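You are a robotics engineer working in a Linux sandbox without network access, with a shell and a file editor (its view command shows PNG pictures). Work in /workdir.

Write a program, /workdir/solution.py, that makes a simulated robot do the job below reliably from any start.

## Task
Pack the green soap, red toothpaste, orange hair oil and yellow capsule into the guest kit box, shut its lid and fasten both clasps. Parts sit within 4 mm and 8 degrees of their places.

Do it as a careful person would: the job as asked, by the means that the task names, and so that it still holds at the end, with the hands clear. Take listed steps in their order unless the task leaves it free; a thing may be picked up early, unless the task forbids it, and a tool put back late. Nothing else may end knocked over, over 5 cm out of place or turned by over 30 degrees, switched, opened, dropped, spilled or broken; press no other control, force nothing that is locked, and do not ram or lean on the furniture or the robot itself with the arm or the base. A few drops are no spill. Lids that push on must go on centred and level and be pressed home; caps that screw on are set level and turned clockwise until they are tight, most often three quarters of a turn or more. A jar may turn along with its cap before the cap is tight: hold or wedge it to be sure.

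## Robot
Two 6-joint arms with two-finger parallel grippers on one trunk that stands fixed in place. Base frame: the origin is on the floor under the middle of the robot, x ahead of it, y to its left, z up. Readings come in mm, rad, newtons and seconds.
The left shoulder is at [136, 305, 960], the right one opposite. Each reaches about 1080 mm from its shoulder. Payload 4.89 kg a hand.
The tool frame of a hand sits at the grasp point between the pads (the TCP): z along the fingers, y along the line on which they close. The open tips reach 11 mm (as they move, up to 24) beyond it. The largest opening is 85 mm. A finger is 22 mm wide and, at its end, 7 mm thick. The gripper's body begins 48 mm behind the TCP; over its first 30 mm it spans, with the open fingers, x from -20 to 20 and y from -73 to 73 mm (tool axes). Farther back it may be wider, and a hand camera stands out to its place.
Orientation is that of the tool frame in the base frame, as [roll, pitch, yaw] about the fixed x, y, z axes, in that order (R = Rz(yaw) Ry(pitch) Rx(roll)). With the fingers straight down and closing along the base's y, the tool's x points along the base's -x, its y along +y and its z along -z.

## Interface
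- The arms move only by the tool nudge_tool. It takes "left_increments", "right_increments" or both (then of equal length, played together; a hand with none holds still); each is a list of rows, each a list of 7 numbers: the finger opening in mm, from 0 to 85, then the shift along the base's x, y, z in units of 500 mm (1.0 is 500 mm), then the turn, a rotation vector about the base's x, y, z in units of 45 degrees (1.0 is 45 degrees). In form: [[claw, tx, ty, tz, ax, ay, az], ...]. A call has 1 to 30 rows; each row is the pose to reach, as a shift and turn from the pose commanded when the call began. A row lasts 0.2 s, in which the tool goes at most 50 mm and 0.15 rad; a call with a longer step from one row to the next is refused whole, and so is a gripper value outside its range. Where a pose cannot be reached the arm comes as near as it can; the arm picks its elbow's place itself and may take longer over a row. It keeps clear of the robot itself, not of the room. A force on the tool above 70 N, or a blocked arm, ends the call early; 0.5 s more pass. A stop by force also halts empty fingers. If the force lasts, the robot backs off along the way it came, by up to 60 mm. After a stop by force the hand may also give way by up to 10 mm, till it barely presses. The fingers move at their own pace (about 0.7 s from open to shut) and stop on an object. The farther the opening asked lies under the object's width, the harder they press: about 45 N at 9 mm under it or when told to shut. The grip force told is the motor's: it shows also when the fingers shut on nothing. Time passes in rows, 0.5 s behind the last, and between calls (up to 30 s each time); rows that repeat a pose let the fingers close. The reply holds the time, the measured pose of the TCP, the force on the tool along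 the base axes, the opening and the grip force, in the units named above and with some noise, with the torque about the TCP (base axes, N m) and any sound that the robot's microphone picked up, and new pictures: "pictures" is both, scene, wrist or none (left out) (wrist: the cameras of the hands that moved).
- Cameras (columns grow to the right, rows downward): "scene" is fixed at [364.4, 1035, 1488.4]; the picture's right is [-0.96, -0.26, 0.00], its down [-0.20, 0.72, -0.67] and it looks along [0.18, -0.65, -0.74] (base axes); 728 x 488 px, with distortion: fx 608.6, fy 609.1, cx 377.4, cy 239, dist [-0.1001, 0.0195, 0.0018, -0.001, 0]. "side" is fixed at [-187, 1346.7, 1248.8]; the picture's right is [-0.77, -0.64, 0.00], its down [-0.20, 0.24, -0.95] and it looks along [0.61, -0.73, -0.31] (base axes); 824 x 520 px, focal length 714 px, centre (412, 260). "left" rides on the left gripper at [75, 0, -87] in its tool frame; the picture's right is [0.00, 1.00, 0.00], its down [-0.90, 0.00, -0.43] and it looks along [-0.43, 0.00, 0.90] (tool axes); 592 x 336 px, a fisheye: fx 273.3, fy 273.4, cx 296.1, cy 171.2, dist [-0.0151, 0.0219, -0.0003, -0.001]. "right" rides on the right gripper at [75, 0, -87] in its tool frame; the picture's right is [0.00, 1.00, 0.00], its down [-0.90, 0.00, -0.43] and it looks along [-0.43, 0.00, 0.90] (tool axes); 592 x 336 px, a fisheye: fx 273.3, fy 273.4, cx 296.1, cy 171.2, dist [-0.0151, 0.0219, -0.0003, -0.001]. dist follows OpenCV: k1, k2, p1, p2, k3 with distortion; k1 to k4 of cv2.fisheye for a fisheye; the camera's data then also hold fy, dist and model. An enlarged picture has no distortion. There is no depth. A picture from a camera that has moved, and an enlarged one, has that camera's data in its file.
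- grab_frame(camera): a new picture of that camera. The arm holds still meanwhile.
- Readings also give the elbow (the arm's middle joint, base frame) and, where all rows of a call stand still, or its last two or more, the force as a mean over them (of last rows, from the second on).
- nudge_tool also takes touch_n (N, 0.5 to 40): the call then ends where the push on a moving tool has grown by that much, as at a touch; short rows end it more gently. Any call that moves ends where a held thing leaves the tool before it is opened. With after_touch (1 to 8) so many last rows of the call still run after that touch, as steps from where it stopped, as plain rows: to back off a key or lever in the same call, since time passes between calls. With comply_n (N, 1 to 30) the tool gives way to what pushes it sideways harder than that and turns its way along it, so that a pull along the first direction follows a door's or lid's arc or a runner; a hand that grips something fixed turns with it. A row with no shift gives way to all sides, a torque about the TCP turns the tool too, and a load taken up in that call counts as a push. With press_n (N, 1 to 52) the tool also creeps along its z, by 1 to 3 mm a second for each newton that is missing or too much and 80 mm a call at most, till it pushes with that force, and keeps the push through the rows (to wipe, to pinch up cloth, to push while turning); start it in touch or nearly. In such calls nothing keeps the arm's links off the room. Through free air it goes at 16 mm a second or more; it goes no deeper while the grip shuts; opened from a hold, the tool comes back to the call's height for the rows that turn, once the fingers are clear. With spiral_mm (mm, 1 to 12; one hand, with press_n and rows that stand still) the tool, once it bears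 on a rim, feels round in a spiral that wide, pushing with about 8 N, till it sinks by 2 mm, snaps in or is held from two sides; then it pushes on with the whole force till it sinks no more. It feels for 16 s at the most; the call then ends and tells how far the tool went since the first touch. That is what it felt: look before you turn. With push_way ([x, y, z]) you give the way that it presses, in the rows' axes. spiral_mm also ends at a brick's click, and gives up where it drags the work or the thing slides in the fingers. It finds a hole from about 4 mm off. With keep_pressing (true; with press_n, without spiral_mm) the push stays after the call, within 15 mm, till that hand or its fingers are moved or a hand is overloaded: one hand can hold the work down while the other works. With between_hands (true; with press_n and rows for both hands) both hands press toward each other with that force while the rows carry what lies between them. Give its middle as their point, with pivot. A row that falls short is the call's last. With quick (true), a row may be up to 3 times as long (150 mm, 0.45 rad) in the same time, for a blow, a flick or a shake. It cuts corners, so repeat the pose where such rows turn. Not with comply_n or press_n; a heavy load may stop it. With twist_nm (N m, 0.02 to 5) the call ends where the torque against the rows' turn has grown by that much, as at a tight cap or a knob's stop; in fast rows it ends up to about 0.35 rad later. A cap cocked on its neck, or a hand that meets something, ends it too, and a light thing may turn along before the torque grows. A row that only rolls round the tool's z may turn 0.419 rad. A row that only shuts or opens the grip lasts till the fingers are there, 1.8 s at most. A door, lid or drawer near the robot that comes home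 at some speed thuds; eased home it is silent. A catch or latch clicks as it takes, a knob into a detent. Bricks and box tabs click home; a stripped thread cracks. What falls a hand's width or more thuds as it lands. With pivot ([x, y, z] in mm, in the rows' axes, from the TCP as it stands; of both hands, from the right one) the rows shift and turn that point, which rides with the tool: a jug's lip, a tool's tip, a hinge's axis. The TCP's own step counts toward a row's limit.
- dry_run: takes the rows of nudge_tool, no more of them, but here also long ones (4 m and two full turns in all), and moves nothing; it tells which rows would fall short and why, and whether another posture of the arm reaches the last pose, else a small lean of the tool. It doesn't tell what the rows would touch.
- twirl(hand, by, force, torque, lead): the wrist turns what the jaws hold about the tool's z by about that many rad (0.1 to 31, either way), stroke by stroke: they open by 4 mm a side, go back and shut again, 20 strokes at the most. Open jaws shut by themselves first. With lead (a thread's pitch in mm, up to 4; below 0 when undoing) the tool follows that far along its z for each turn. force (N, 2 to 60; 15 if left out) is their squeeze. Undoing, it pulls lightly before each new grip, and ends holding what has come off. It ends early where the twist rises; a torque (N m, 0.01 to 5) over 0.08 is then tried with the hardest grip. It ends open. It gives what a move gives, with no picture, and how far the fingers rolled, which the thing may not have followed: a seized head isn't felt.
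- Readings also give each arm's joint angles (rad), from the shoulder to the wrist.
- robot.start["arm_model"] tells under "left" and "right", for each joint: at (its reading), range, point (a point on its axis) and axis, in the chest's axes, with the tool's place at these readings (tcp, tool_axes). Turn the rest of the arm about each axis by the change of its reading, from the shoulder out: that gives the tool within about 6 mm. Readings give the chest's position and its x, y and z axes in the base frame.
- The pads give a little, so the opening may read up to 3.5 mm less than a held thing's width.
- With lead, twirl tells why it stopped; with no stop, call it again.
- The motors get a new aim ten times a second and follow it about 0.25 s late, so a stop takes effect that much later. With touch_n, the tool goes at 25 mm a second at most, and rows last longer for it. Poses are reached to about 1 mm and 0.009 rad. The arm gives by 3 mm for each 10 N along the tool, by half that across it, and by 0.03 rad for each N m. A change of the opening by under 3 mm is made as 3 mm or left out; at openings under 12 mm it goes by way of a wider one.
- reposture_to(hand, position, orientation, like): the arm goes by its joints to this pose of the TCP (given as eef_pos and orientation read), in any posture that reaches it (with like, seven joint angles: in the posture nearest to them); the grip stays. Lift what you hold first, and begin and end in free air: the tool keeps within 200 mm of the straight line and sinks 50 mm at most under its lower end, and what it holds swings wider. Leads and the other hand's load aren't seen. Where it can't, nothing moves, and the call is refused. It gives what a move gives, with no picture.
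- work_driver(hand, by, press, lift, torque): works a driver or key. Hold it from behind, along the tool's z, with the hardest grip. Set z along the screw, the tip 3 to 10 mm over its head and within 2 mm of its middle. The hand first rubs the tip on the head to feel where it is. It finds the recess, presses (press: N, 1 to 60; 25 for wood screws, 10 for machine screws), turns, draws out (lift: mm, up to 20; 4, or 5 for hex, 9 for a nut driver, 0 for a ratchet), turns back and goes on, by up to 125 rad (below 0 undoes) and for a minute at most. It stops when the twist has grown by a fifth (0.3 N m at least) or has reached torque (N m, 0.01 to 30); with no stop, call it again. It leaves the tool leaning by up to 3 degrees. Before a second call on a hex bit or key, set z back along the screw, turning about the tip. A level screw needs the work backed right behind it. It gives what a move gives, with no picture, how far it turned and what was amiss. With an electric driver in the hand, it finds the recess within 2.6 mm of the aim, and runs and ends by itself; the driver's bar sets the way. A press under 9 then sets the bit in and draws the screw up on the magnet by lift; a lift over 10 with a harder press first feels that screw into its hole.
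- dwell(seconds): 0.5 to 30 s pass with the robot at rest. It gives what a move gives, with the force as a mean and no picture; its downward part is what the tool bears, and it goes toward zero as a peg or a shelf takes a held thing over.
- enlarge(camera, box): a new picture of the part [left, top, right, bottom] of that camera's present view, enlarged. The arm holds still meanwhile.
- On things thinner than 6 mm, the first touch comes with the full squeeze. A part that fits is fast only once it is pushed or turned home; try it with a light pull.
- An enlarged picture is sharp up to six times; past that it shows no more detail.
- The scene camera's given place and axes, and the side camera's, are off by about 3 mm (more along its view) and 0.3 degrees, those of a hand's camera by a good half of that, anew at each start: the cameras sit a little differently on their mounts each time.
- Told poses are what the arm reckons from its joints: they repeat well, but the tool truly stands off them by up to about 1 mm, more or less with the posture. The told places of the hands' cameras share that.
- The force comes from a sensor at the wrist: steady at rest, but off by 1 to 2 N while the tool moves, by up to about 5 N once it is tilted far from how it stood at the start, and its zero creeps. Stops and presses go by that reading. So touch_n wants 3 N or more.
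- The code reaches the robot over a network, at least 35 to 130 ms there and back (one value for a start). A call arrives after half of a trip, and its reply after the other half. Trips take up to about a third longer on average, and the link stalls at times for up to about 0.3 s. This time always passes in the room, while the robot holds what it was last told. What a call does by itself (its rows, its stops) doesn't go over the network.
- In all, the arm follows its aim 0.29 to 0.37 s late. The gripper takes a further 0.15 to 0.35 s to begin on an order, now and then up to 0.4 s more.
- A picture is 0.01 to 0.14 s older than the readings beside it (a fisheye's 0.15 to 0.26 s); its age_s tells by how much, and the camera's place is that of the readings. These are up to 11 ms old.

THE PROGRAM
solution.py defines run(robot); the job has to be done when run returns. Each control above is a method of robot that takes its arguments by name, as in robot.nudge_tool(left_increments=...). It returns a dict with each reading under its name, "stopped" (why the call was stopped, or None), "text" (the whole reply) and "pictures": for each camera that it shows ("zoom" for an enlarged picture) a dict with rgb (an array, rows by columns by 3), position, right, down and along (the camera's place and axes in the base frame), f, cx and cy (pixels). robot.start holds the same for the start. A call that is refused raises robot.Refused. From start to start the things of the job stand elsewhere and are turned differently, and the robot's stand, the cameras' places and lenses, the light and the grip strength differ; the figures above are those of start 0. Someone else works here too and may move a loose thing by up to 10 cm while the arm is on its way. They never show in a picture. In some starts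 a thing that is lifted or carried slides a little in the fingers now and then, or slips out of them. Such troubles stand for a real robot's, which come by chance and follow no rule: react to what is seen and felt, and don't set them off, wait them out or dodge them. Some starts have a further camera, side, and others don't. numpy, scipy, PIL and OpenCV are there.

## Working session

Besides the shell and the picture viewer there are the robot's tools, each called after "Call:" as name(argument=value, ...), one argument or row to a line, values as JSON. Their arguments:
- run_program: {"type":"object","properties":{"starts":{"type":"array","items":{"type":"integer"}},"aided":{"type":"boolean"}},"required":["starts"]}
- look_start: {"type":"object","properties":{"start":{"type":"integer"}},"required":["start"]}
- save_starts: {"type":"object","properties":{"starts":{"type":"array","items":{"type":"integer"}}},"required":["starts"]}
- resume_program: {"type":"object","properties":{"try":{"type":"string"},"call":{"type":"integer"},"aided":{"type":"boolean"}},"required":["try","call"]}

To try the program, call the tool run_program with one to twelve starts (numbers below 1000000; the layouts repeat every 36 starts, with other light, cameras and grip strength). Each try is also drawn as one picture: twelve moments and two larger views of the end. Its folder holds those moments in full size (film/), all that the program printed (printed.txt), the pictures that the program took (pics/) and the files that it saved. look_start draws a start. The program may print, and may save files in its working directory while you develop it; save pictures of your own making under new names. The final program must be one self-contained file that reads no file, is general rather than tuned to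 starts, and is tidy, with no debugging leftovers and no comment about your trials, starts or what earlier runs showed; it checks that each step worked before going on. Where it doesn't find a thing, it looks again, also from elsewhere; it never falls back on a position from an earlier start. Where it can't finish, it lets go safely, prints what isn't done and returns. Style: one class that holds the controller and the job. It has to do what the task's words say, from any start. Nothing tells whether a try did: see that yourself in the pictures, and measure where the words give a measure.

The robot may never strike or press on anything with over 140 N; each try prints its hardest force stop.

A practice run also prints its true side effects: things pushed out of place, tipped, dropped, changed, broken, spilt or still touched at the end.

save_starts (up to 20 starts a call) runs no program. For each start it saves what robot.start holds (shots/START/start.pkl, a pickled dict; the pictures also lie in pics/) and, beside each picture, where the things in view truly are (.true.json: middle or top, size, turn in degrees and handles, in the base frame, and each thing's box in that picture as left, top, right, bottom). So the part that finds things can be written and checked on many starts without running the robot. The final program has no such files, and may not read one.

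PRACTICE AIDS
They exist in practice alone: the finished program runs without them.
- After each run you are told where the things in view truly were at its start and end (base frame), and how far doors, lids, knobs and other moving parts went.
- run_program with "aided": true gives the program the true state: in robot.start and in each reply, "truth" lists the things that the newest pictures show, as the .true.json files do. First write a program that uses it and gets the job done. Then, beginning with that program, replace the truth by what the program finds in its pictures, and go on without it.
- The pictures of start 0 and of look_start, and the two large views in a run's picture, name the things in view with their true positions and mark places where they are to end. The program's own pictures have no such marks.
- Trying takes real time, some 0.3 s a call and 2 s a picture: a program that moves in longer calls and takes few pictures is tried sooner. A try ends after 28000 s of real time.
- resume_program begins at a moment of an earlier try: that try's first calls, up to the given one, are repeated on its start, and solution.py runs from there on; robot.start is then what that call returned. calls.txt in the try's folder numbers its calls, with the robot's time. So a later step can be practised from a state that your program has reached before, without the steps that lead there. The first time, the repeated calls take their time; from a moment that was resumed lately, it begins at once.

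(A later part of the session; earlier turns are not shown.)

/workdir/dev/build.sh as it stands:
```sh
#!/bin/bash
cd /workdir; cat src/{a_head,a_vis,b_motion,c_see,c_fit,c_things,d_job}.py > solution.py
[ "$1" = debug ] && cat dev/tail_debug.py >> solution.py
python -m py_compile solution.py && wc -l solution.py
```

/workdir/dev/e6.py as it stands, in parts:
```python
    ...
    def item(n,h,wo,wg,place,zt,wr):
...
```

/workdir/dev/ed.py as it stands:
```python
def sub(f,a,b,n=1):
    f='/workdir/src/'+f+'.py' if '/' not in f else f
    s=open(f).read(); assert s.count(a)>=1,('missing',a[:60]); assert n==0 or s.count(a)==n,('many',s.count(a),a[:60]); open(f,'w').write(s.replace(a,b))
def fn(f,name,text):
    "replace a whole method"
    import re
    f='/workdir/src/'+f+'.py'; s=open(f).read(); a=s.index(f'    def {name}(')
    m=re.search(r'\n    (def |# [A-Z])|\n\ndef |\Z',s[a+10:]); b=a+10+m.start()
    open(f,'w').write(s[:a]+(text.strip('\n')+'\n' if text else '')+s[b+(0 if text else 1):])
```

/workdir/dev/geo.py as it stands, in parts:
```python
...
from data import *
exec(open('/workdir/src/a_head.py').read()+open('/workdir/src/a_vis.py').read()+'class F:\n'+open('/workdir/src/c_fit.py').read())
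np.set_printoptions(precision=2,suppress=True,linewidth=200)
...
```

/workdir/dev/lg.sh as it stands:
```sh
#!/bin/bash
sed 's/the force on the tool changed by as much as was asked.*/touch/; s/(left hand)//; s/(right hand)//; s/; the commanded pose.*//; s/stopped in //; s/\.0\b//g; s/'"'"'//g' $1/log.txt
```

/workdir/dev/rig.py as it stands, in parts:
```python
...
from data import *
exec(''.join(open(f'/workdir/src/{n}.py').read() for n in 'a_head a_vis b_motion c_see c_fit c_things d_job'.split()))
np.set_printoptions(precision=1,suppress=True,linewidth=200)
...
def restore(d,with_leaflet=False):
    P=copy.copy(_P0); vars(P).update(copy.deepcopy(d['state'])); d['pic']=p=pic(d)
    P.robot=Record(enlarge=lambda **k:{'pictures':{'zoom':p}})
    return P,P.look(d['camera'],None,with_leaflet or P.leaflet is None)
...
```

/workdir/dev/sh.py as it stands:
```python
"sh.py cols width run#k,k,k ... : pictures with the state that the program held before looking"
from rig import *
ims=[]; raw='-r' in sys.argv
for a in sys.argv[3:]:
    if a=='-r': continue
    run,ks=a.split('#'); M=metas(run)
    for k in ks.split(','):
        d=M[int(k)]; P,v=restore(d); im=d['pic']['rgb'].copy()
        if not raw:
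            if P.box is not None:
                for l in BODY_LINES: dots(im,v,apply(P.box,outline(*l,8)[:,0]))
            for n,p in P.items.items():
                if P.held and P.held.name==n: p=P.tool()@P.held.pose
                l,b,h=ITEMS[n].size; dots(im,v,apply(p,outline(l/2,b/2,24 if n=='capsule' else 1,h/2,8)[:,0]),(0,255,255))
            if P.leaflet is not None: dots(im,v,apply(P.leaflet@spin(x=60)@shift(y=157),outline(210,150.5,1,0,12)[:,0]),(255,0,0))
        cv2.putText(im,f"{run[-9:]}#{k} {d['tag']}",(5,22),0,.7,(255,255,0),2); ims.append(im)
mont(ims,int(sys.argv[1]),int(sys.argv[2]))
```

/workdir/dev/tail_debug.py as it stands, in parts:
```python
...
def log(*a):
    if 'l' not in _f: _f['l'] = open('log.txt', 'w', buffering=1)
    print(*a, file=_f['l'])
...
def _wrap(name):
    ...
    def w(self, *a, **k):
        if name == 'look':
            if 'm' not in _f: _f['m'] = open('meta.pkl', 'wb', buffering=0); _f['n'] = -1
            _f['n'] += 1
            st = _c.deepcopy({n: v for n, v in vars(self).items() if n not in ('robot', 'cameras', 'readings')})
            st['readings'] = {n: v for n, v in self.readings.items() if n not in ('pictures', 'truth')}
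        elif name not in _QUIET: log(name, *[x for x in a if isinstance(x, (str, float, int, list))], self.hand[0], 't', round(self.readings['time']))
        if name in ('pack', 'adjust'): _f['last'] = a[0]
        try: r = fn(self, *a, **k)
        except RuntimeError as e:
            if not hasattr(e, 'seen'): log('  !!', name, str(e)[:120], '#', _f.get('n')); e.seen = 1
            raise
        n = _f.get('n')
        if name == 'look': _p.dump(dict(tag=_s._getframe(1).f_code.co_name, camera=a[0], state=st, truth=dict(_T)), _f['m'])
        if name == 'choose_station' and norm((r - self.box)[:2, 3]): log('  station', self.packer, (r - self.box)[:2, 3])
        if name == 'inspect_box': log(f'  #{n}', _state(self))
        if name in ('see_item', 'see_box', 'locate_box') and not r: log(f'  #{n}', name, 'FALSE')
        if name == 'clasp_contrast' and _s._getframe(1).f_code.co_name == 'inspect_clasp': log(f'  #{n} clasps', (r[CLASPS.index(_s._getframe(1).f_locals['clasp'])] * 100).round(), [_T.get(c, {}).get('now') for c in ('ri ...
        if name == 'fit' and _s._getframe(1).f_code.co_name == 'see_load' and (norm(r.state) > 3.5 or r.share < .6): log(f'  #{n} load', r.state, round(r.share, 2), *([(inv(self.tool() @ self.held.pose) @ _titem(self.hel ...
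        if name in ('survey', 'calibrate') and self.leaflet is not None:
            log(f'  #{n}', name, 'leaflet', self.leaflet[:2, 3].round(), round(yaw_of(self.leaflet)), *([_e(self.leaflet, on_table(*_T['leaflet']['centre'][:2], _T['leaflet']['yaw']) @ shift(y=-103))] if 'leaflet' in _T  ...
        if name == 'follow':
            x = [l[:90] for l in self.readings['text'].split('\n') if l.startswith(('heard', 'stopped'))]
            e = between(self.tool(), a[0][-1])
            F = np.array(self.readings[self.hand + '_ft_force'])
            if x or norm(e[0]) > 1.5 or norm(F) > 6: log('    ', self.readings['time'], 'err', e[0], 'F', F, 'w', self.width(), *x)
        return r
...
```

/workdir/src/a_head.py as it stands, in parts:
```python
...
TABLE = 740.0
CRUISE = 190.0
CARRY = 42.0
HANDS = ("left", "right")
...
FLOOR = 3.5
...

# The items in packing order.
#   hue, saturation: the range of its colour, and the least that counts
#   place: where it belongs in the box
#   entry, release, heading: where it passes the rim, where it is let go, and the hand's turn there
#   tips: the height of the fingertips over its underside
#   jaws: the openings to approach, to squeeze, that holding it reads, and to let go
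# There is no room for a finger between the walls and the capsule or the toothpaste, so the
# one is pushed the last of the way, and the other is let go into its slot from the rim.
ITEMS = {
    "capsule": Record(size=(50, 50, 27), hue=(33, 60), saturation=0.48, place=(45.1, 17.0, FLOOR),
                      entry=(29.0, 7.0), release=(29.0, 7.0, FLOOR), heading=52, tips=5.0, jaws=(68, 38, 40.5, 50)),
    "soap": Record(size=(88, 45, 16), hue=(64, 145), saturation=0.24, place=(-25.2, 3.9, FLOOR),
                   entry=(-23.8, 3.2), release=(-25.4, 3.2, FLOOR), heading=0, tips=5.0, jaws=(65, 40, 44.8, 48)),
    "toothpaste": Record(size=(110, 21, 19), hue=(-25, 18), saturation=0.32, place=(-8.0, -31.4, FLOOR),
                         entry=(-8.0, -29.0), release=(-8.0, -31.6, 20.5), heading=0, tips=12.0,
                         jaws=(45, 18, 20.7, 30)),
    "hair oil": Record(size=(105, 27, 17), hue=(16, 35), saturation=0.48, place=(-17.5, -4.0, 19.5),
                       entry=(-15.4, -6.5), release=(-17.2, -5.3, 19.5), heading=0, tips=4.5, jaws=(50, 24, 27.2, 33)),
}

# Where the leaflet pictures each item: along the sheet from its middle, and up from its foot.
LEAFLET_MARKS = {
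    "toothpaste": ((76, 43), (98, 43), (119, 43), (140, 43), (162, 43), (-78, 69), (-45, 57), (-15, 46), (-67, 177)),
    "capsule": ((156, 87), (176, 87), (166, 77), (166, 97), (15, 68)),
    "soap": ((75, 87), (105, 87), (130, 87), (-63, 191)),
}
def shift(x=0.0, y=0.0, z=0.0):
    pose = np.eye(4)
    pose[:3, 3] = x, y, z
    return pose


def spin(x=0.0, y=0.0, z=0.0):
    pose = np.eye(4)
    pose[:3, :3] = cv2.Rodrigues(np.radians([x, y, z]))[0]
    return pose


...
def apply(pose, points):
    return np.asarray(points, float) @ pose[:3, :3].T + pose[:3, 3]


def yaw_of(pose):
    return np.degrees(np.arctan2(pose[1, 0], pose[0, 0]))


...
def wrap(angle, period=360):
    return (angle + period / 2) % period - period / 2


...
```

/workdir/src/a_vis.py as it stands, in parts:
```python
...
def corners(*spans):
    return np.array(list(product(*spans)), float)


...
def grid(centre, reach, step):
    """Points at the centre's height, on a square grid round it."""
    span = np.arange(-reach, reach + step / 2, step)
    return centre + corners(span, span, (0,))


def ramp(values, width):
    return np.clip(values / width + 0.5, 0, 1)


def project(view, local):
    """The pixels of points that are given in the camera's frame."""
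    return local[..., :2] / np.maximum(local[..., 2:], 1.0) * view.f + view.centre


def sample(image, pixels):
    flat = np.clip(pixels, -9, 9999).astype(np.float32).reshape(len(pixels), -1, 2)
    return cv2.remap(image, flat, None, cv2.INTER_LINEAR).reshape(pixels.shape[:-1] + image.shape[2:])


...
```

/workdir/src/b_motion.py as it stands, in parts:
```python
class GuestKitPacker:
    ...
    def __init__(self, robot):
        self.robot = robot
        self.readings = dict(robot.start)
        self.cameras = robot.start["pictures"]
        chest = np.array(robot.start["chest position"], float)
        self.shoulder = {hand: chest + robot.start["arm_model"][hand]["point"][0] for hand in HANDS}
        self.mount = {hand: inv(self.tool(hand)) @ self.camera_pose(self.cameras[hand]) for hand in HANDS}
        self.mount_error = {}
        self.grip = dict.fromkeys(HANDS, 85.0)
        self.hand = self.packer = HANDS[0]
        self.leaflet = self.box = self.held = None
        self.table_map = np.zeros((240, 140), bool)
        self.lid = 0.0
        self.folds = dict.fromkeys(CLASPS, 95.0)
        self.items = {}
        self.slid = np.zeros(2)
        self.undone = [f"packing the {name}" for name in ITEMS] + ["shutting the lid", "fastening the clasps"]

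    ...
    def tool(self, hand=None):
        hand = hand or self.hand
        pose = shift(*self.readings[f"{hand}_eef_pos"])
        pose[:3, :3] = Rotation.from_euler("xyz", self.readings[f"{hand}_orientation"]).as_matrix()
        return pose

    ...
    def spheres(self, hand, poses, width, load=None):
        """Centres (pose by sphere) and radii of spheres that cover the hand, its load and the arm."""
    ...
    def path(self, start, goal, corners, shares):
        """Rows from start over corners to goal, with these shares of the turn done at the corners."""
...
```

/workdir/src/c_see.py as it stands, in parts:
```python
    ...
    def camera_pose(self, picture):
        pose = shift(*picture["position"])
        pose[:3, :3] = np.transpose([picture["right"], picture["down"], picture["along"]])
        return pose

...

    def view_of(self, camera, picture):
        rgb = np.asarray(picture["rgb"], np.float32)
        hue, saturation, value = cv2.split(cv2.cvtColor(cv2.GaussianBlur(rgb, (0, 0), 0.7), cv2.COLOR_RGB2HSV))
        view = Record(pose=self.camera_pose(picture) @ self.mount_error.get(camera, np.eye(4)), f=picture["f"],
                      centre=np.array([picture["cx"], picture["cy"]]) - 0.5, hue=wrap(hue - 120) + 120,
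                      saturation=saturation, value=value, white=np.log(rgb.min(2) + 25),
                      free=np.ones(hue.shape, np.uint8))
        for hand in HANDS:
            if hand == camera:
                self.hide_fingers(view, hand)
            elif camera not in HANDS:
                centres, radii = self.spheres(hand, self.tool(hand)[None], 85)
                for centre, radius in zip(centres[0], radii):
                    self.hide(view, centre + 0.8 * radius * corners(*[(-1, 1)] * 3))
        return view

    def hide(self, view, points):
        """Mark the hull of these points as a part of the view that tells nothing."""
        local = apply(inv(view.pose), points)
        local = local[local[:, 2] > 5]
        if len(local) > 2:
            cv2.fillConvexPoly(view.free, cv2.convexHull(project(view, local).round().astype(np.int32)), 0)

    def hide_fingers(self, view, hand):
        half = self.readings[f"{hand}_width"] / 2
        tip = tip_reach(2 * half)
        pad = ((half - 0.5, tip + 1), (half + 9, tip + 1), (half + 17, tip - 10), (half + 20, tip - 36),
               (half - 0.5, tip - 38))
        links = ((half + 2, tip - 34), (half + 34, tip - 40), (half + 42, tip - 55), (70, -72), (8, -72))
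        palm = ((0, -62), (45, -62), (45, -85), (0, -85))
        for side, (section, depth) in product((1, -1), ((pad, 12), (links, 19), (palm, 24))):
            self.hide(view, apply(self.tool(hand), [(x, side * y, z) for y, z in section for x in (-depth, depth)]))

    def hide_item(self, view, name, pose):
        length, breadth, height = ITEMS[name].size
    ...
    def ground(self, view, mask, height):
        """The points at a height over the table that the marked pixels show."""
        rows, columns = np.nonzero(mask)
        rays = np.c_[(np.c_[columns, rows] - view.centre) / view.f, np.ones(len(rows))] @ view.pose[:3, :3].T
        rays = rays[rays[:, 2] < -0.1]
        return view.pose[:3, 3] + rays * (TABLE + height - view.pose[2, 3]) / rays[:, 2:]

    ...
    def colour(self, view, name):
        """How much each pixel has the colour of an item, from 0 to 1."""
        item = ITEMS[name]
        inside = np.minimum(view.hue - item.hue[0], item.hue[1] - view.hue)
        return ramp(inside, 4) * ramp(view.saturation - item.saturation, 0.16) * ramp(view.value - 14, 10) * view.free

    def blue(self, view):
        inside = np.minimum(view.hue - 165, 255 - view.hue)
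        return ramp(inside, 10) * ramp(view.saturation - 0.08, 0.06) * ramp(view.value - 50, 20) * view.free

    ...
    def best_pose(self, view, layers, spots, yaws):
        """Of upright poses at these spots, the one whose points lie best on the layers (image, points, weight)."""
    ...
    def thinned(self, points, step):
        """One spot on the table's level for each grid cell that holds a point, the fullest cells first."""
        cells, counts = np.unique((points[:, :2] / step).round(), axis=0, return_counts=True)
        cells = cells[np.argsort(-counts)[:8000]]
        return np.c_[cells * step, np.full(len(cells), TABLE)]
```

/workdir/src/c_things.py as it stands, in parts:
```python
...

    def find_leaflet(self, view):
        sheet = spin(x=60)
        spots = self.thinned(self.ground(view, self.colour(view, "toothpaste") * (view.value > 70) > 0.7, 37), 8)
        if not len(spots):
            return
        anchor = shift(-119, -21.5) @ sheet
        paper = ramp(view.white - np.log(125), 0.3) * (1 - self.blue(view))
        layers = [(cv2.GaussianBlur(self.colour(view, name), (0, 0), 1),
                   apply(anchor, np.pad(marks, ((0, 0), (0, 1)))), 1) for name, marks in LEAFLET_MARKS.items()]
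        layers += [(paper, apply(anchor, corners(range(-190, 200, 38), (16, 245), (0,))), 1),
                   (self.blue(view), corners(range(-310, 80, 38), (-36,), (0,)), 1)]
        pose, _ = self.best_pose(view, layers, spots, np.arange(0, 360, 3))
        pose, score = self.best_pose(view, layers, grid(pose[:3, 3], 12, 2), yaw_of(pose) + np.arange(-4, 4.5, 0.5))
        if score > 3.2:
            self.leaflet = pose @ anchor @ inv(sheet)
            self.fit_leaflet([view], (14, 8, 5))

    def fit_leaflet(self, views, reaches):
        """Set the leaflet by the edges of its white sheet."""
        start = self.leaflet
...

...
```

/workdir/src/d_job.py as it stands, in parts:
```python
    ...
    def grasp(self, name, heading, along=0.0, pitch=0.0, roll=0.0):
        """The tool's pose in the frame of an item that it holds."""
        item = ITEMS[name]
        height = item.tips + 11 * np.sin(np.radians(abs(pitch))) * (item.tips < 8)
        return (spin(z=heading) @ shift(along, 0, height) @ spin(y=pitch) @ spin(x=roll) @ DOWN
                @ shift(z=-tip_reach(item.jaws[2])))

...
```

View /workdir/dev/a.png

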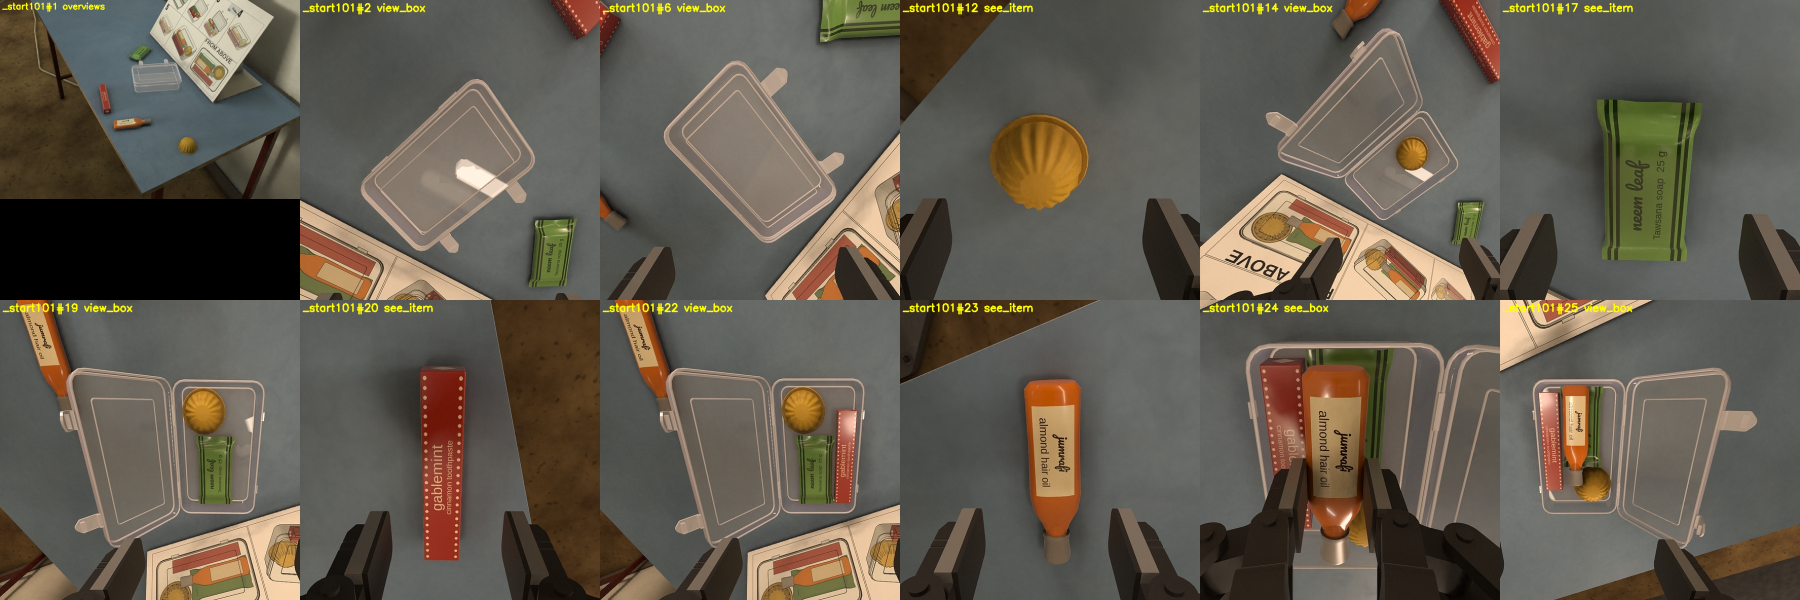

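```bash
cd /workdir && python - <<'EOF'
import sys; sys.path.insert(0,'dev')
from ed import *
fn('c_see','view_of','''
    def view_of(self, camera, picture):
        """A picture with its camera, its colours, and the mask of what the robot does not hide."""
        rgb = np.asarray(picture["rgb"], np.float32)
        view = Record(pose=self.camera_pose(picture) @ self.mount_error.get(camera, np.eye(4)), f=picture["f"],
                      centre=np.array([picture["cx"], picture["cy"]]) - 0.5, rgb=rgb,
                      free=np.ones(rgb.shape[:2], np.uint8))
        for hand in HANDS:
            if hand == camera:
                self.hide_fingers(view, hand)
            elif camera not in HANDS:
                centres, radii = self.spheres(hand, self.tool(hand)[None], 85)
                for centre, radius in zip(centres[0], radii):
                    self.hide(view, centre + 0.8 * radius * corners(*[(-1, 1)] * 3))
        self.set_colours(view, 1 if self.leaflet is None else self.balance(camera, view))
        return view

    def balance(self, camera, view):
        """The gains that undo a camera's colour cast, from the view that showed it the most bare table."""
        points = apply(self.leaflet, corners(range(-400, 281, 10), range(-340, -10, 10), (0,)))
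        if self.box is not None:
            points = points[norm(points - self.box[:3, 3], axis=1) > 95]
        pixels = project(view, apply(inv(view.pose), points))
        pixels = pixels[sample(view.free, pixels) > 0]
        if len(pixels) > self.gains[camera][0]:
            gains = TABLE_COLOUR / (np.median(sample(view.rgb, pixels), axis=0) + 0.1)
            self.gains[camera] = len(pixels), np.clip(gains / gains[1], 0.7, 1.4)
        return self.gains[camera][1]

    def set_colours(self, view, gains):
        rgb = view.rgb * np.float32(gains)
        hue, view.saturation, view.value = cv2.split(cv2.cvtColor(cv2.GaussianBlur(rgb, (0, 0), 0.7), cv2.COLOR_RGB2HSV))
        view.hue, view.white = wrap(hue - 120) + 120, np.log(rgb.min(2) + 25)
''')
sub('a_head','CRUISE = 190.0','TABLE_COLOUR = np.array([0.85, 1.0, 1.08])\nCRUISE = 190.0')
sub('b_motion','        self.mount_error = {}\n','        self.mount_error = {}\n        self.gains = dict.fromkeys(self.cameras, (40, 1))\n')
fn('c_things','find_leaflet','''
    def match_leaflet(self, view):
        """The leaflet's pose by the items pictured on it, starting from the largest toothpaste; or None."""
        spots = self.thinned(self.ground(view, self.colour(view, "toothpaste") * (view.value > 70) > 0.7, 37), 8)
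        if not len(spots):
            return None
        foot = shift(-119, -21.5)
        sheet = foot @ spin(x=60)
        paper = ramp(view.white - np.log(125), 0.3) * (1 - self.blue(view))
        layers = [(cv2.GaussianBlur(self.colour(view, name), (0, 0), 1),
                   apply(sheet, np.pad(marks, ((0, 0), (0, 1)))), 1) for name, marks in LEAFLET_MARKS.items()]
        layers += [(paper, apply(sheet, corners(range(-190, 200, 38), (16, 245), (0,))), 1),
                   (self.blue(view), corners(range(-310, 80, 38), (-36,), (0,)), 1)]
        pose, _ = self.best_pose(view, layers, spots, np.arange(0, 360, 3))
        pose, score = self.best_pose(view, layers, grid(pose[:3, 3], 12, 2), yaw_of(pose) + np.arange(-4, 4.5, 0.5))
        return pose @ foot if score > 3.2 else None

    def find_leaflet(self, view):
        """The view's colour cast is not known yet, so a warm and a cool one are tried as well."""
        for warmth in (1, 1.15, 0.9, 1.3):
            self.set_colours(view, (1 / warmth, 1, warmth))
            self.leaflet = self.match_leaflet(view)
            if self.leaflet is not None:
                return self.fit_leaflet([view], (14, 8, 5))
''')
sub('d_job','''        height = item.tips + 11''','''        along += item.middle * np.cos(np.radians(heading))
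        height = item.tips + 11''')
s=open('src/a_head.py').read(); a=s.index('# The items in packing order.'); b=s.index('# Where the leaflet')
s=s[:a]+'''# The items in packing order.
#   hue, saturation: the range of its colour, and the least that counts
#   place: where it belongs in the box
#   entry, release, heading: where it passes the rim, where it is let go, and the hand's turn there
#   middle, tips: where the fingertips take it, along its length and over its underside
#   jaws: the openings to approach, to squeeze, that holding it reads, and to let go
# There is no room for a finger between the walls and the capsule or the toothpaste, so the
# one is pushed the last of the way, and the other is let go into its slot from the rim.
ITEMS = {
    "capsule": Record(size=(50, 50, 27), hue=(33, 60), saturation=0.48,
                      place=(45.1, 17.0, FLOOR), entry=(29.0, 7.0), release=(29.0, 7.0, FLOOR), heading=52,
                      middle=0, tips=5.0, jaws=(68, 38, 40.5, 50)),
    "soap": Record(size=(88, 45, 16), hue=(64, 145), saturation=0.24,
                   place=(-25.2, 3.9, FLOOR), entry=(-23.8, 3.6), release=(-25.4, 3.6, FLOOR), heading=0,
                   middle=0, tips=5.0, jaws=(65, 40, 44.8, 48)),
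    "toothpaste": Record(size=(110, 21, 19), hue=(-25, 18), saturation=0.32,
                         place=(-8.0, -31.4, FLOOR), entry=(-8.0, -29.0), release=(-8.0, -31.6, 20.5), heading=0,
                         middle=0, tips=12.0, jaws=(45, 18, 20.7, 30)),
    "hair oil": Record(size=(105, 27, 17), hue=(16, 35), saturation=0.48,
                       place=(-17.5, -4.0, 19.5), entry=(-15.4, -5.5), release=(-17.2, -4.8, 19.5), heading=0,
                       middle=-10, tips=4.5, jaws=(50, 24, 27.2, 33)),
}

'''+s[b:]
open('src/a_head.py','w').write(s)
sub('/workdir/dev/rig.py',"vars(P).update(copy.deepcopy(d['state']));","P.gains=dict.fromkeys(('scene','side','left','right'),(40,1)); vars(P).update(copy.deepcopy(d['state']));")
sub('/workdir/dev/tail_debug.py',"            if x or norm(e[0]) > 1.5 or norm(F) > 6:","""            st = [f.name for f in _tb.extract_stack()[-6:]]
            usual = ('fasten' in st or 'drag' in st or 'put_aside' in st and norm(e[0]) < 2.5) and norm(F) < 20 and not any('thud' in l for l in x)
            if 'fasten' in st and any('click' in l for l in x): log('     click', self.grip[self.hand])
            if not usual and (x or norm(e[0]) > 1.5 or norm(F) > 6):""")
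EOF
dev/build.sh debug
```

```text
1478 solution.py
```

Call:
run_program(
  starts=[108,109,110,111,112,113,114,115],
  aided=true,
)

```text
start 108: the program ran to its end; ended at 370 s after 197 calls; force stops 0; side effects: none; picture: runs/017_start108/film.png
truly, at the start (base frame, mm): guest kit box middle [506.0, 447.0, 756.0], turned -15.0 degrees; red toothpaste carton middle [500.0, 609.0, 749.0], turned -9.0 degrees; green wrapped soap middle [637.0, 680.0, 748.0], turned -82.0 degrees; yellow coffee capsule middle [660.0, 481.0, 753.0], turned -38.0 degrees; orange hair oil bottle middle [622.0, 266.0, 748.0], turned 3.0 degrees; guest box lid middle [506.0, 449.0, 780.0], turned to -0.0 degrees (shut 0.0, open 170.0); leaflet middle [827.0, 528.0, 873.0], turned -91.0 degrees
truly, at the end (base frame, mm): guest kit box middle [508.0, 456.0, 756.0], turned -15.0 degrees; red toothpaste carton middle [494.0, 429.0, 753.0], turned -15.0 degrees; green wrapped soap middle [485.0, 468.0, 752.0], turned -15.0 degrees; yellow coffee capsule middle [556.0, 462.0, 757.0], turned -1.0 degrees; orange hair oil bottle middle [490.0, 457.0, 768.0], turned -15.0 degrees; left clasp middle [455.0, 420.0, 766.0], turned to -0.0 degrees (shut 0.0, open 95.0); guest box lid middle [509.0, 457.0, 780.0], turned to -0.0 degrees (shut 0.0, open 170.0); teal mailer front wall middle [350.0, -672.0, 741.0], turned to 0.0 degrees (shut 90.0, open 0.0); teal mailer left front ear middle [455.0, -673.0, 741.0], turned to -0.0 degrees (shut 90.0, open 0.0)
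truly, parts that move: guest box lid turns from 0 (shut) to 170 (open) degrees: -0 at the start, -0 to 125.3 on the way, -0 at the end; teal mailer front wall turns from 90 (shut) to 0 (open) degrees: 0 at the start, 0 to 0 on the way, 0 at the end; teal mailer left front ear turns from 90 (shut) to 0 (open) degrees: -0 at the start, -0 to -0 on the way, -0 at the end; left clasp turns from 0 (shut) to 95 (open) degrees: 95 at the start, -0 to 95 on the way, -0 at the end; right clasp turns from 0 (shut) to 95 (open) degrees: 95 at the start, -0 to 95 on the way, -0 at the end
fill: the hand met something on its way down
The guest kit is packed and fastened.

start 109: the program ran to its end; ended at 352 s after 182 calls; force stops 0; side effects: none; picture: runs/017_start109/film.png
truly, at the start (base frame, mm): guest kit box middle [724.0, 34.0, 756.0], turned 106.0 degrees; red toothpaste carton middle [745.0, 191.0, 749.0], turned 160.0 degrees; green wrapped soap middle [795.0, 287.0, 748.0], turned 24.0 degrees; yellow coffee capsule middle [598.0, -132.0, 753.0], turned 72.0 degrees; orange hair oil bottle middle [603.0, -17.0, 748.0], turned -61.0 degrees; guest box lid middle [723.0, 34.0, 780.0], turned to -0.0 degrees (shut 0.0, open 170.0); right clasp middle [767.0, 91.0, 780.0], turned to 95.0 degrees (shut 0.0, open 95.0); leaflet middle [931.0, -85.0, 873.0], turned -138.0 degrees
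truly, at the end (base frame, mm): guest kit box middle [717.0, 44.0, 756.0], turned 105.0 degrees; red toothpaste carton middle [748.0, 44.0, 753.0], turned 105.0 degrees; green wrapped soap middle [719.0, 18.0, 752.0], turned -75.0 degrees; yellow coffee capsule middle [688.0, 83.0, 757.0], turned 48.0 degrees; orange hair oil bottle middle [724.0, 28.0, 768.0], turned 105.0 degrees
truly, parts that move: guest box lid turns from 0 (shut) to 170 (open) degrees: -0 at the start, -0 to 124 on the way, -0 at the end; right clasp turns from 0 (shut) to 95 (open) degrees: 95 at the start, -0 to 95 on the way, -0 at the end; left clasp turns from 0 (shut) to 95 (open) degrees: 95 at the start, -0 to 95 on the way, -0 at the end
The guest kit is packed and fastened.

start 110: the program ran to its end; ended at 358 s after 182 calls; force stops 0; side effects: none; picture: runs/017_start110/film.png
truly, at the start (base frame, mm): guest kit box middle [682.0, 122.0, 756.0], turned 25.0 degrees; red toothpaste carton middle [791.0, 248.0, 749.0], turned -112.0 degrees; green wrapped soap middle [873.0, 154.0, 748.0], turned 47.0 degrees; yellow coffee capsule middle [554.0, -78.0, 753.0], turned 50.0 degrees; orange hair oil bottle middle [517.0, 24.0, 748.0], turned -19.0 degrees; guest box lid middle [682.0, 123.0, 780.0], turned to -0.0 degrees (shut 0.0, open 170.0); leaflet middle [939.0, -71.0, 873.0], turned -135.0 degrees
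truly, at the end (base frame, mm): guest kit box middle [680.0, 117.0, 756.0], turned 25.0 degrees; red toothpaste carton middle [684.0, 86.0, 753.0], turned -155.0 degrees; green wrapped soap middle [655.0, 111.0, 752.0], turned 24.0 degrees; yellow coffee capsule middle [713.0, 153.0, 757.0], turned 126.0 degrees; orange hair oil bottle middle [665.0, 108.0, 768.0], turned 25.0 degrees
truly, parts that move: guest box lid turns from 0 (shut) to 170 (open) degrees: -0 at the start, -0 to 125.4 on the way, -0 at the end; left clasp turns from 0 (shut) to 95 (open) degrees: 95 at the start, -0 to 95 on the way, -0 at the end; right clasp turns from 0 (shut) to 95 (open) degrees: 95 at the start, -0 to 95 on the way, -0 at the end
fill: the toothpaste is not where it was seen
The guest kit is packed and fastened.

start 111: the program ran to its end; ended at 290 s after 152 calls; force stops 0; side effects: none; picture: runs/017_start111/film.png
truly, at the start (base frame, mm): guest kit box middle [626.0, 99.0, 756.0], turned -33.0 degrees; red toothpaste carton middle [773.0, 254.0, 749.0], turned -99.0 degrees; green wrapped soap middle [939.0, 193.0, 748.0], turned -15.0 degrees; yellow coffee capsule middle [807.0, 9.0, 753.0], turned 3.0 degrees; orange hair oil bottle middle [554.0, -128.0, 748.0], turned 149.0 degrees; leaflet middle [889.0, -132.0, 873.0], turned -135.0 degrees; right clasp middle [630.0, 28.0, 780.0], turned to 95.0 degrees (shut 0.0, open 95.0); guest box lid middle [626.0, 100.0, 780.0], turned to -0.0 degrees (shut 0.0, open 170.0); left clasp middle [559.0, 74.0, 780.0], turned to 95.0 degrees (shut 0.0, open 95.0)
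truly, at the end (base frame, mm): guest kit box middle [623.0, 96.0, 756.0], turned -32.0 degrees; red toothpaste carton middle [600.0, 74.0, 753.0], turned -32.0 degrees; green wrapped soap middle [605.0, 114.0, 752.0], turned -32.0 degrees; yellow coffee capsule middle [671.0, 88.0, 757.0], turned 22.0 degrees; orange hair oil bottle middle [607.0, 102.0, 768.0], turned -32.0 degrees
truly, parts that move: right clasp turns from 0 (shut) to 95 (open) degrees: 95 at the start, -0 to 95 on the way, -0 at the end; guest box lid turns from 0 (shut) to 170 (open) degrees: -0 at the start, -0 to 125.1 on the way, -0 at the end; left clasp turns from 0 (shut) to 95 (open) degrees: 95 at the start, -0 to 95 on the way, -0 at the end
The guest kit is packed and fastened.

start 112: the program ran to its end; ended at 304 s after 155 calls; force stops 0; side effects: none; picture: runs/017_start112/film.png
truly, at the start (base frame, mm): guest kit box middle [511.0, -24.0, 756.0], turned 26.0 degrees; red toothpaste carton middle [809.0, 210.0, 749.0], turned 50.0 degrees; green wrapped soap middle [729.0, 56.0, 748.0], turned -102.0 degrees; yellow coffee capsule middle [659.0, -70.0, 753.0], turned 91.0 degrees; orange hair oil bottle middle [598.0, 177.0, 748.0], turned -77.0 degrees; guest box lid middle [511.0, -23.0, 780.0], turned to -0.0 degrees (shut 0.0, open 170.0); leaflet middle [883.0, -74.0, 873.0], turned -134.0 degrees
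truly, at the end (base frame, mm): guest kit box middle [511.0, -29.0, 756.0], turned 27.0 degrees; red toothpaste carton middle [518.0, -59.0, 753.0], turned 27.0 degrees; green wrapped soap middle [486.0, -35.0, 752.0], turned -152.0 degrees; yellow coffee capsule middle [543.0, 8.0, 757.0], turned 168.0 degrees; orange hair oil bottle middle [497.0, -39.0, 768.0], turned 27.0 degrees
truly, parts that move: guest box lid turns from 0 (shut) to 170 (open) degrees: -0 at the start, -0 to 124.8 on the way, -0 at the end; right clasp turns from 0 (shut) to 95 (open) degrees: 95 at the start, -0 to 95 on the way, -0 at the end; left clasp turns from 0 (shut) to 95 (open) degrees: 95 at the start, -0 to 95 on the way, -0 at the end
The guest kit is packed and fastened.

start 113: the program ran to its end; ended at 707 s after 438 calls; force stops 0; side effects: none; picture: runs/017_start113/film.png
truly, at the start (base frame, mm): guest kit box middle [673.0, 130.0, 756.0], turned 153.0 degrees; red toothpaste carton middle [946.0, 142.0, 749.0], turned -47.0 degrees; green wrapped soap middle [734.0, -13.0, 748.0], turned -123.0 degrees; yellow coffee capsule middle [561.0, -177.0, 753.0], turned 113.0 degrees; orange hair oil bottle middle [612.0, -70.0, 748.0], turned 142.0 degrees; right clasp middle [661.0, 200.0, 780.0], turned to 95.0 degrees (shut 0.0, open 95.0); guest box lid middle [672.0, 129.0, 780.0], turned to -0.0 degrees (shut 0.0, open 170.0); left clasp middle [736.0, 162.0, 780.0], turned to 95.0 degrees (shut 0.0, open 95.0); leaflet middle [858.0, -162.0, 873.0], turned -132.0 degrees
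truly, at the end (base frame, mm): guest kit box middle [673.0, 131.0, 756.0], turned 153.0 degrees; red toothpaste carton middle [921.0, 141.0, 749.0], turned -47.0 degrees; green wrapped soap middle [809.0, 37.0, 748.0], turned -124.0 degrees; yellow coffee capsule middle [671.0, 153.0, 758.0], turned 132.0 degrees; orange hair oil bottle middle [612.0, -70.0, 748.0], turned 142.0 degrees
truly, parts that move: right clasp turns from 0 (shut) to 95 (open) degrees: 95 at the start, 39.1 to 95 on the way, 39.2 at the end; guest box lid turns from 0 (shut) to 170 (open) degrees: -0 at the start, -0 to 125.5 on the way, 125.5 at the end; left clasp turns from 0 (shut) to 95 (open) degrees: 95 at the start, 94.5 to 95 on the way, 94.5 at the end
fill: stopped in row 21 (left hand): the held thing left the tool; the commanded pose is now the measured one
fill: not found: capsule
fill: not found: capsule
fill: not found: capsule
fill: not found: capsule
fill: not found: capsule
fill: not found: capsule
fill: not found: capsule
fill: not found: capsule
fill: not found: capsule
Stopped: fill failed 10 times.
Not done: packing the capsule, packing the soap, packing the toothpaste, packing the hair oil, shutting the lid, fastening the clasps.

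start 114: the program ran to its end; ended at 368 s after 203 calls; force stops 0; side effects: none; picture: runs/017_start114/film.png
truly, at the start (base frame, mm): guest kit box middle [342.0, -441.0, 756.0], turned -69.0 degrees; red toothpaste carton middle [771.0, -541.0, 749.0], turned -34.0 degrees; green wrapped soap middle [580.0, -508.0, 748.0], turned 116.0 degrees; yellow coffee capsule middle [482.0, -380.0, 753.0], turned -34.0 degrees; orange hair oil bottle middle [452.0, -551.0, 748.0], turned 78.0 degrees; guest box lid middle [344.0, -440.0, 780.0], turned to -0.0 degrees (shut 0.0, open 170.0); right clasp middle [304.0, -500.0, 780.0], turned to 95.0 degrees (shut 0.0, open 95.0); leaflet middle [554.0, -771.0, 873.0], turned 179.0 degrees; left clasp middle [274.0, -422.0, 780.0], turned to 95.0 degrees (shut 0.0, open 95.0)
truly, at the end (base frame, mm): guest kit box middle [337.0, -444.0, 756.0], turned -69.0 degrees; red toothpaste carton middle [306.0, -446.0, 753.0], turned -69.0 degrees; green wrapped soap middle [332.0, -418.0, 752.0], turned 111.0 degrees; yellow coffee capsule middle [370.0, -479.0, 757.0], turned -52.0 degrees; orange hair oil bottle middle [327.0, -429.0, 768.0], turned -69.0 degrees; guest box lid middle [338.0, -443.0, 780.0], turned to -0.0 degrees (shut 0.0, open 170.0); right clasp middle [307.0, -500.0, 766.0], turned to -0.0 degrees (shut 0.0, open 95.0); left clasp middle [277.0, -422.0, 766.0], turned to -0.0 degrees (shut 0.0, open 95.0); ink pad middle [550.0, 580.0, 748.0], turned -90.0 degrees; packing slip pad middle [360.0, 650.0, 744.0], turned -94.0 degrees
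truly, parts that move: guest box lid turns from 0 (shut) to 170 (open) degrees: -0 at the start, -0 to 125.1 on the way, -0 at the end; right clasp turns from 0 (shut) to 95 (open) degrees: 95 at the start, -0 to 95 on the way, -0 at the end; left clasp turns from 0 (shut) to 95 (open) degrees: 95 at the start, -0 to 95 on the way, -0 at the end
The guest kit is packed and fastened.

start 115: the program ran to its end; ended at 335 s after 170 calls; force stops 0; side effects: none; picture: runs/017_start115/film.png
truly, at the start (base frame, mm): guest kit box middle [502.0, -550.0, 756.0], turned 10.0 degrees; red toothpaste carton middle [676.0, -433.0, 749.0], turned 102.0 degrees; green wrapped soap middle [793.0, -508.0, 748.0], turned -177.0 degrees; yellow coffee capsule middle [453.0, -391.0, 753.0], turned 53.0 degrees; orange hair oil bottle middle [326.0, -503.0, 748.0], turned 136.0 degrees; guest box lid middle [502.0, -548.0, 780.0], turned to -0.0 degrees (shut 0.0, open 170.0); leaflet middle [482.0, -760.0, 873.0], turned 180.0 degrees
truly, at the end (base frame, mm): guest kit box middle [503.0, -545.0, 756.0], turned 9.0 degrees; red toothpaste carton middle [500.0, -575.0, 753.0], turned 9.0 degrees; green wrapped soap middle [478.0, -545.0, 752.0], turned -171.0 degrees; yellow coffee capsule middle [545.0, -519.0, 757.0], turned 114.0 degrees; orange hair oil bottle middle [487.0, -550.0, 768.0], turned 9.0 degrees; guest box lid middle [503.0, -543.0, 780.0], turned to -0.0 degrees (shut 0.0, open 170.0); left clasp middle [469.0, -599.0, 766.0], turned to -0.0 degrees (shut 0.0, open 95.0); ink pad middle [500.0, 580.0, 748.0], turned -90.0 degrees; packing slip pad middle [310.0, 650.0, 744.0], turned -94.0 degrees; leaflet middle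 [482.0, -760.0, 873.0], turned 180.0 degrees
truly, parts that move: guest box lid turns from 0 (shut) to 170 (open) degrees: -0 at the start, -0 to 124.6 on the way, -0 at the end; right clasp turns from 0 (shut) to 95 (open) degrees: 95 at the start, -0 to 95 on the way, -0 at the end; left clasp turns from 0 (shut) to 95 (open) degrees: 95 at the start, -0 to 95 on the way, -0 at the end
The guest kit is packed and fastened.
```

```bash
cd /workdir
cat > dev/odd.sh <<'EOF'
#!/bin/bash
for r in /workdir/runs/$1*; do echo "== ${r##*/}"; /workdir/dev/lg.sh $r | grep -E -B${2:-0} 'FALSE|!!|load|search|err |adjust [sth]|Traceback|click 5|clasps \[ ?[0-9][0-9]' | grep -v '^--' | cut -c1-170 | head -${3:-14}; done
EOF
chmod +x dev/odd.sh; dev/odd.sh 017; dev/lg.sh runs/017_start113 | sed -n '14,26p'
```

```text
== 017_start108
     216.9 err [-0.1  0.2 -3.7] F [ 0.2 -0.5  1.4] w 27.3 row 2 : touch
     218.2 err [-0.   0.2 -3.7] F [0.  0.2 1.3] w 27.3 row 2 : touch
     219.5 err [ 0.1  0.3 -3.7] F [ 0.3 -0.6  0.4] w 27.3 row 2 : touch
  !! pack the hand met something on its way down # 26
     226.6 err [-0.3 -0.3 -3.9] F [ 0.1 -0.3  1. ] w 27.3 row 11 : touch
     227.8 err [-0.3 -0.2 -3.9] F [-0.6 -0.5  1.1] w 27.3 row 2 : touch
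     257.3 err [ 0.3  0.2 -2.8] F [ 0.  -1.1  0. ] w 27.3 row 2 : touch
     258.4 err [ 0.1  0.2 -2.8] F [ 0.1 -0.8  0.5] w 27.3 row 1 : touch
     259.8 err [ 0.1  0.3 -2.7] F [ 0.2 -0.8  0.7] w 27.3 row 2 : touch
     click 55
  #37 see_box FALSE
     click 55
== 017_start109
adjust hair oil l t 233
     290.4 err [ 0.1 -0.1  0.8] F [-0.3  0.3  0.5] w 30 heard: thud
     click 59
== 017_start110
  !! take the toothpaste is not where it was seen # 25
search_item toothpaste l t 250
adjust toothpaste l t 252
== 017_start111
== 017_start112
     225.6 err [-0.7  0.3 -1.3] F [ 0.9 -0.1  2.5] w 12.8
     227.9 err [ 1.2 -0.2  1.3] F [-0.4  0.2 -0.3] w 30
     248.8 err [0.2 0.  1.9] F [ 0.4  0.1 -0.6] w 30.4
== 017_start113
     143 err [ -0.3  -0.3 -99.1] F [ 0.4  0.  -0.4] w 38 heard: thud row 21 : the held thing left the tool
  !! travel row 21 : the held thing left the tool
search_item capsule l t 154
  !! survey not found: capsule # 32
search_item capsule l t 216
  !! survey not found: capsule # 47
search_item capsule l t 279
  !! survey not found: capsule # 62
search_item capsule l t 340
  !! survey not found: capsule # 77
search_item capsule l t 402
  !! survey not found: capsule # 92
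search_item capsule l t 464
  !! survey not found: capsule # 107
== 017_start114
     161.4 err [ 0.7 -0.4 -0.8] F [ 0.3 -0.1  0.5] w 39.9 row 5 : touch
     298.5 err [ 0.4  0.5 -0.2] F [-0.5 -0.4  1.3] w 12.9 heard: thud
== 017_start115
     229.8 err [-0.  -0.3 -2.3] F [-0.3 -0.2  1.4] w 27.2 row 2 : touch
     231.1 err [ 0.2  0.2 -2.3] F [-0.3  0.2  1.3] w 27.2 row 1 : touch
     232.2 err [-0.1  0.1 -2.2] F [-0.7  0.5  5.8] w 27.2
     236.2 err [ 0.4 -0.5  3.1] F [ 0.  -0.3 -0.3] w 32.8
     318.9 err [-0.2  0.9 -6. ] F [-0.4  0.9 20.4] w 70
pack capsule l t 121
     143 err [ -0.3  -0.3 -99.1] F [ 0.4  0.  -0.4] w 38 heard: thud row 21 : the held thing left the tool
  !! travel row 21 : the held thing left the tool
let_go l t 143
review l t 146
survey [soap, toothpaste, hair oil] l t 146
  #18 survey leaflet [787. -94.] -132 [-2.9  4.7 -0.5]
search_item capsule l t 154
survey [capsule] l t 156
  !! survey not found: capsule # 32
let_go l t 208
review l t 210
survey [soap, toothpaste, hair oil] l t 210
```

```bash
cd /workdir && dev/lg.sh runs/017_start110 | sed -n '14,30p'; python dev/sh.py 4 470 017_start113#19,20,21,22 017_start110#22,23,24,27 017_start108#26,30,37 017_start115#27
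```

```text
pack soap l t 118
  #21 box [678.9 122.2] 24 lid 124 (E[-0.2  0.9  0.5] lid 125.3) s[-0.2 -1.   0.  -0.4](T[-0.1 -0.7  0.5] tilt 0)
pack toothpaste l t 153
  !! take the toothpaste is not where it was seen # 25
let_go l t 177
review l t 180
survey [toothpaste, hair oil] l t 180
  #26 survey leaflet [867.   4.] -134 [-1.9 -0.7  0.6]
  #27 box [679.3 122.1] 24 lid 124.5 (E[0.2 0.7 0.4] lid 125.3)
pack toothpaste l t 191
  #31 box [678.9 121.6] 24 lid 124.5 (E[-0.3  0.4  0.5] lid 125.3) t[-0.5  0.1  0.   0.1](T[0.4 0.5 0.5] tilt 0)
pack hair oil l t 222
search_item toothpaste l t 250
  #35 box [678.9 122.2] 24 lid 124 (E[-0.1  0.9  0.5] lid 125.3) t[ 3.2  1.5 -3.5 -0.5](T[0.4 0.5 0.5] tilt 0) h[ 0.4 -0.4  0.  -0.5](T[ 1.  -0.   0.5] tilt 0)
adjust toothpaste l t 252
  #36 box [677.1 119.9] 24 lid 124 (E[-1.   1.   0.4] lid 125.4) t[-1.1  0.7  0.   0.3](T[-1.5  1.3  0.5] tilt 0)
swing -42 65 l t 268
```

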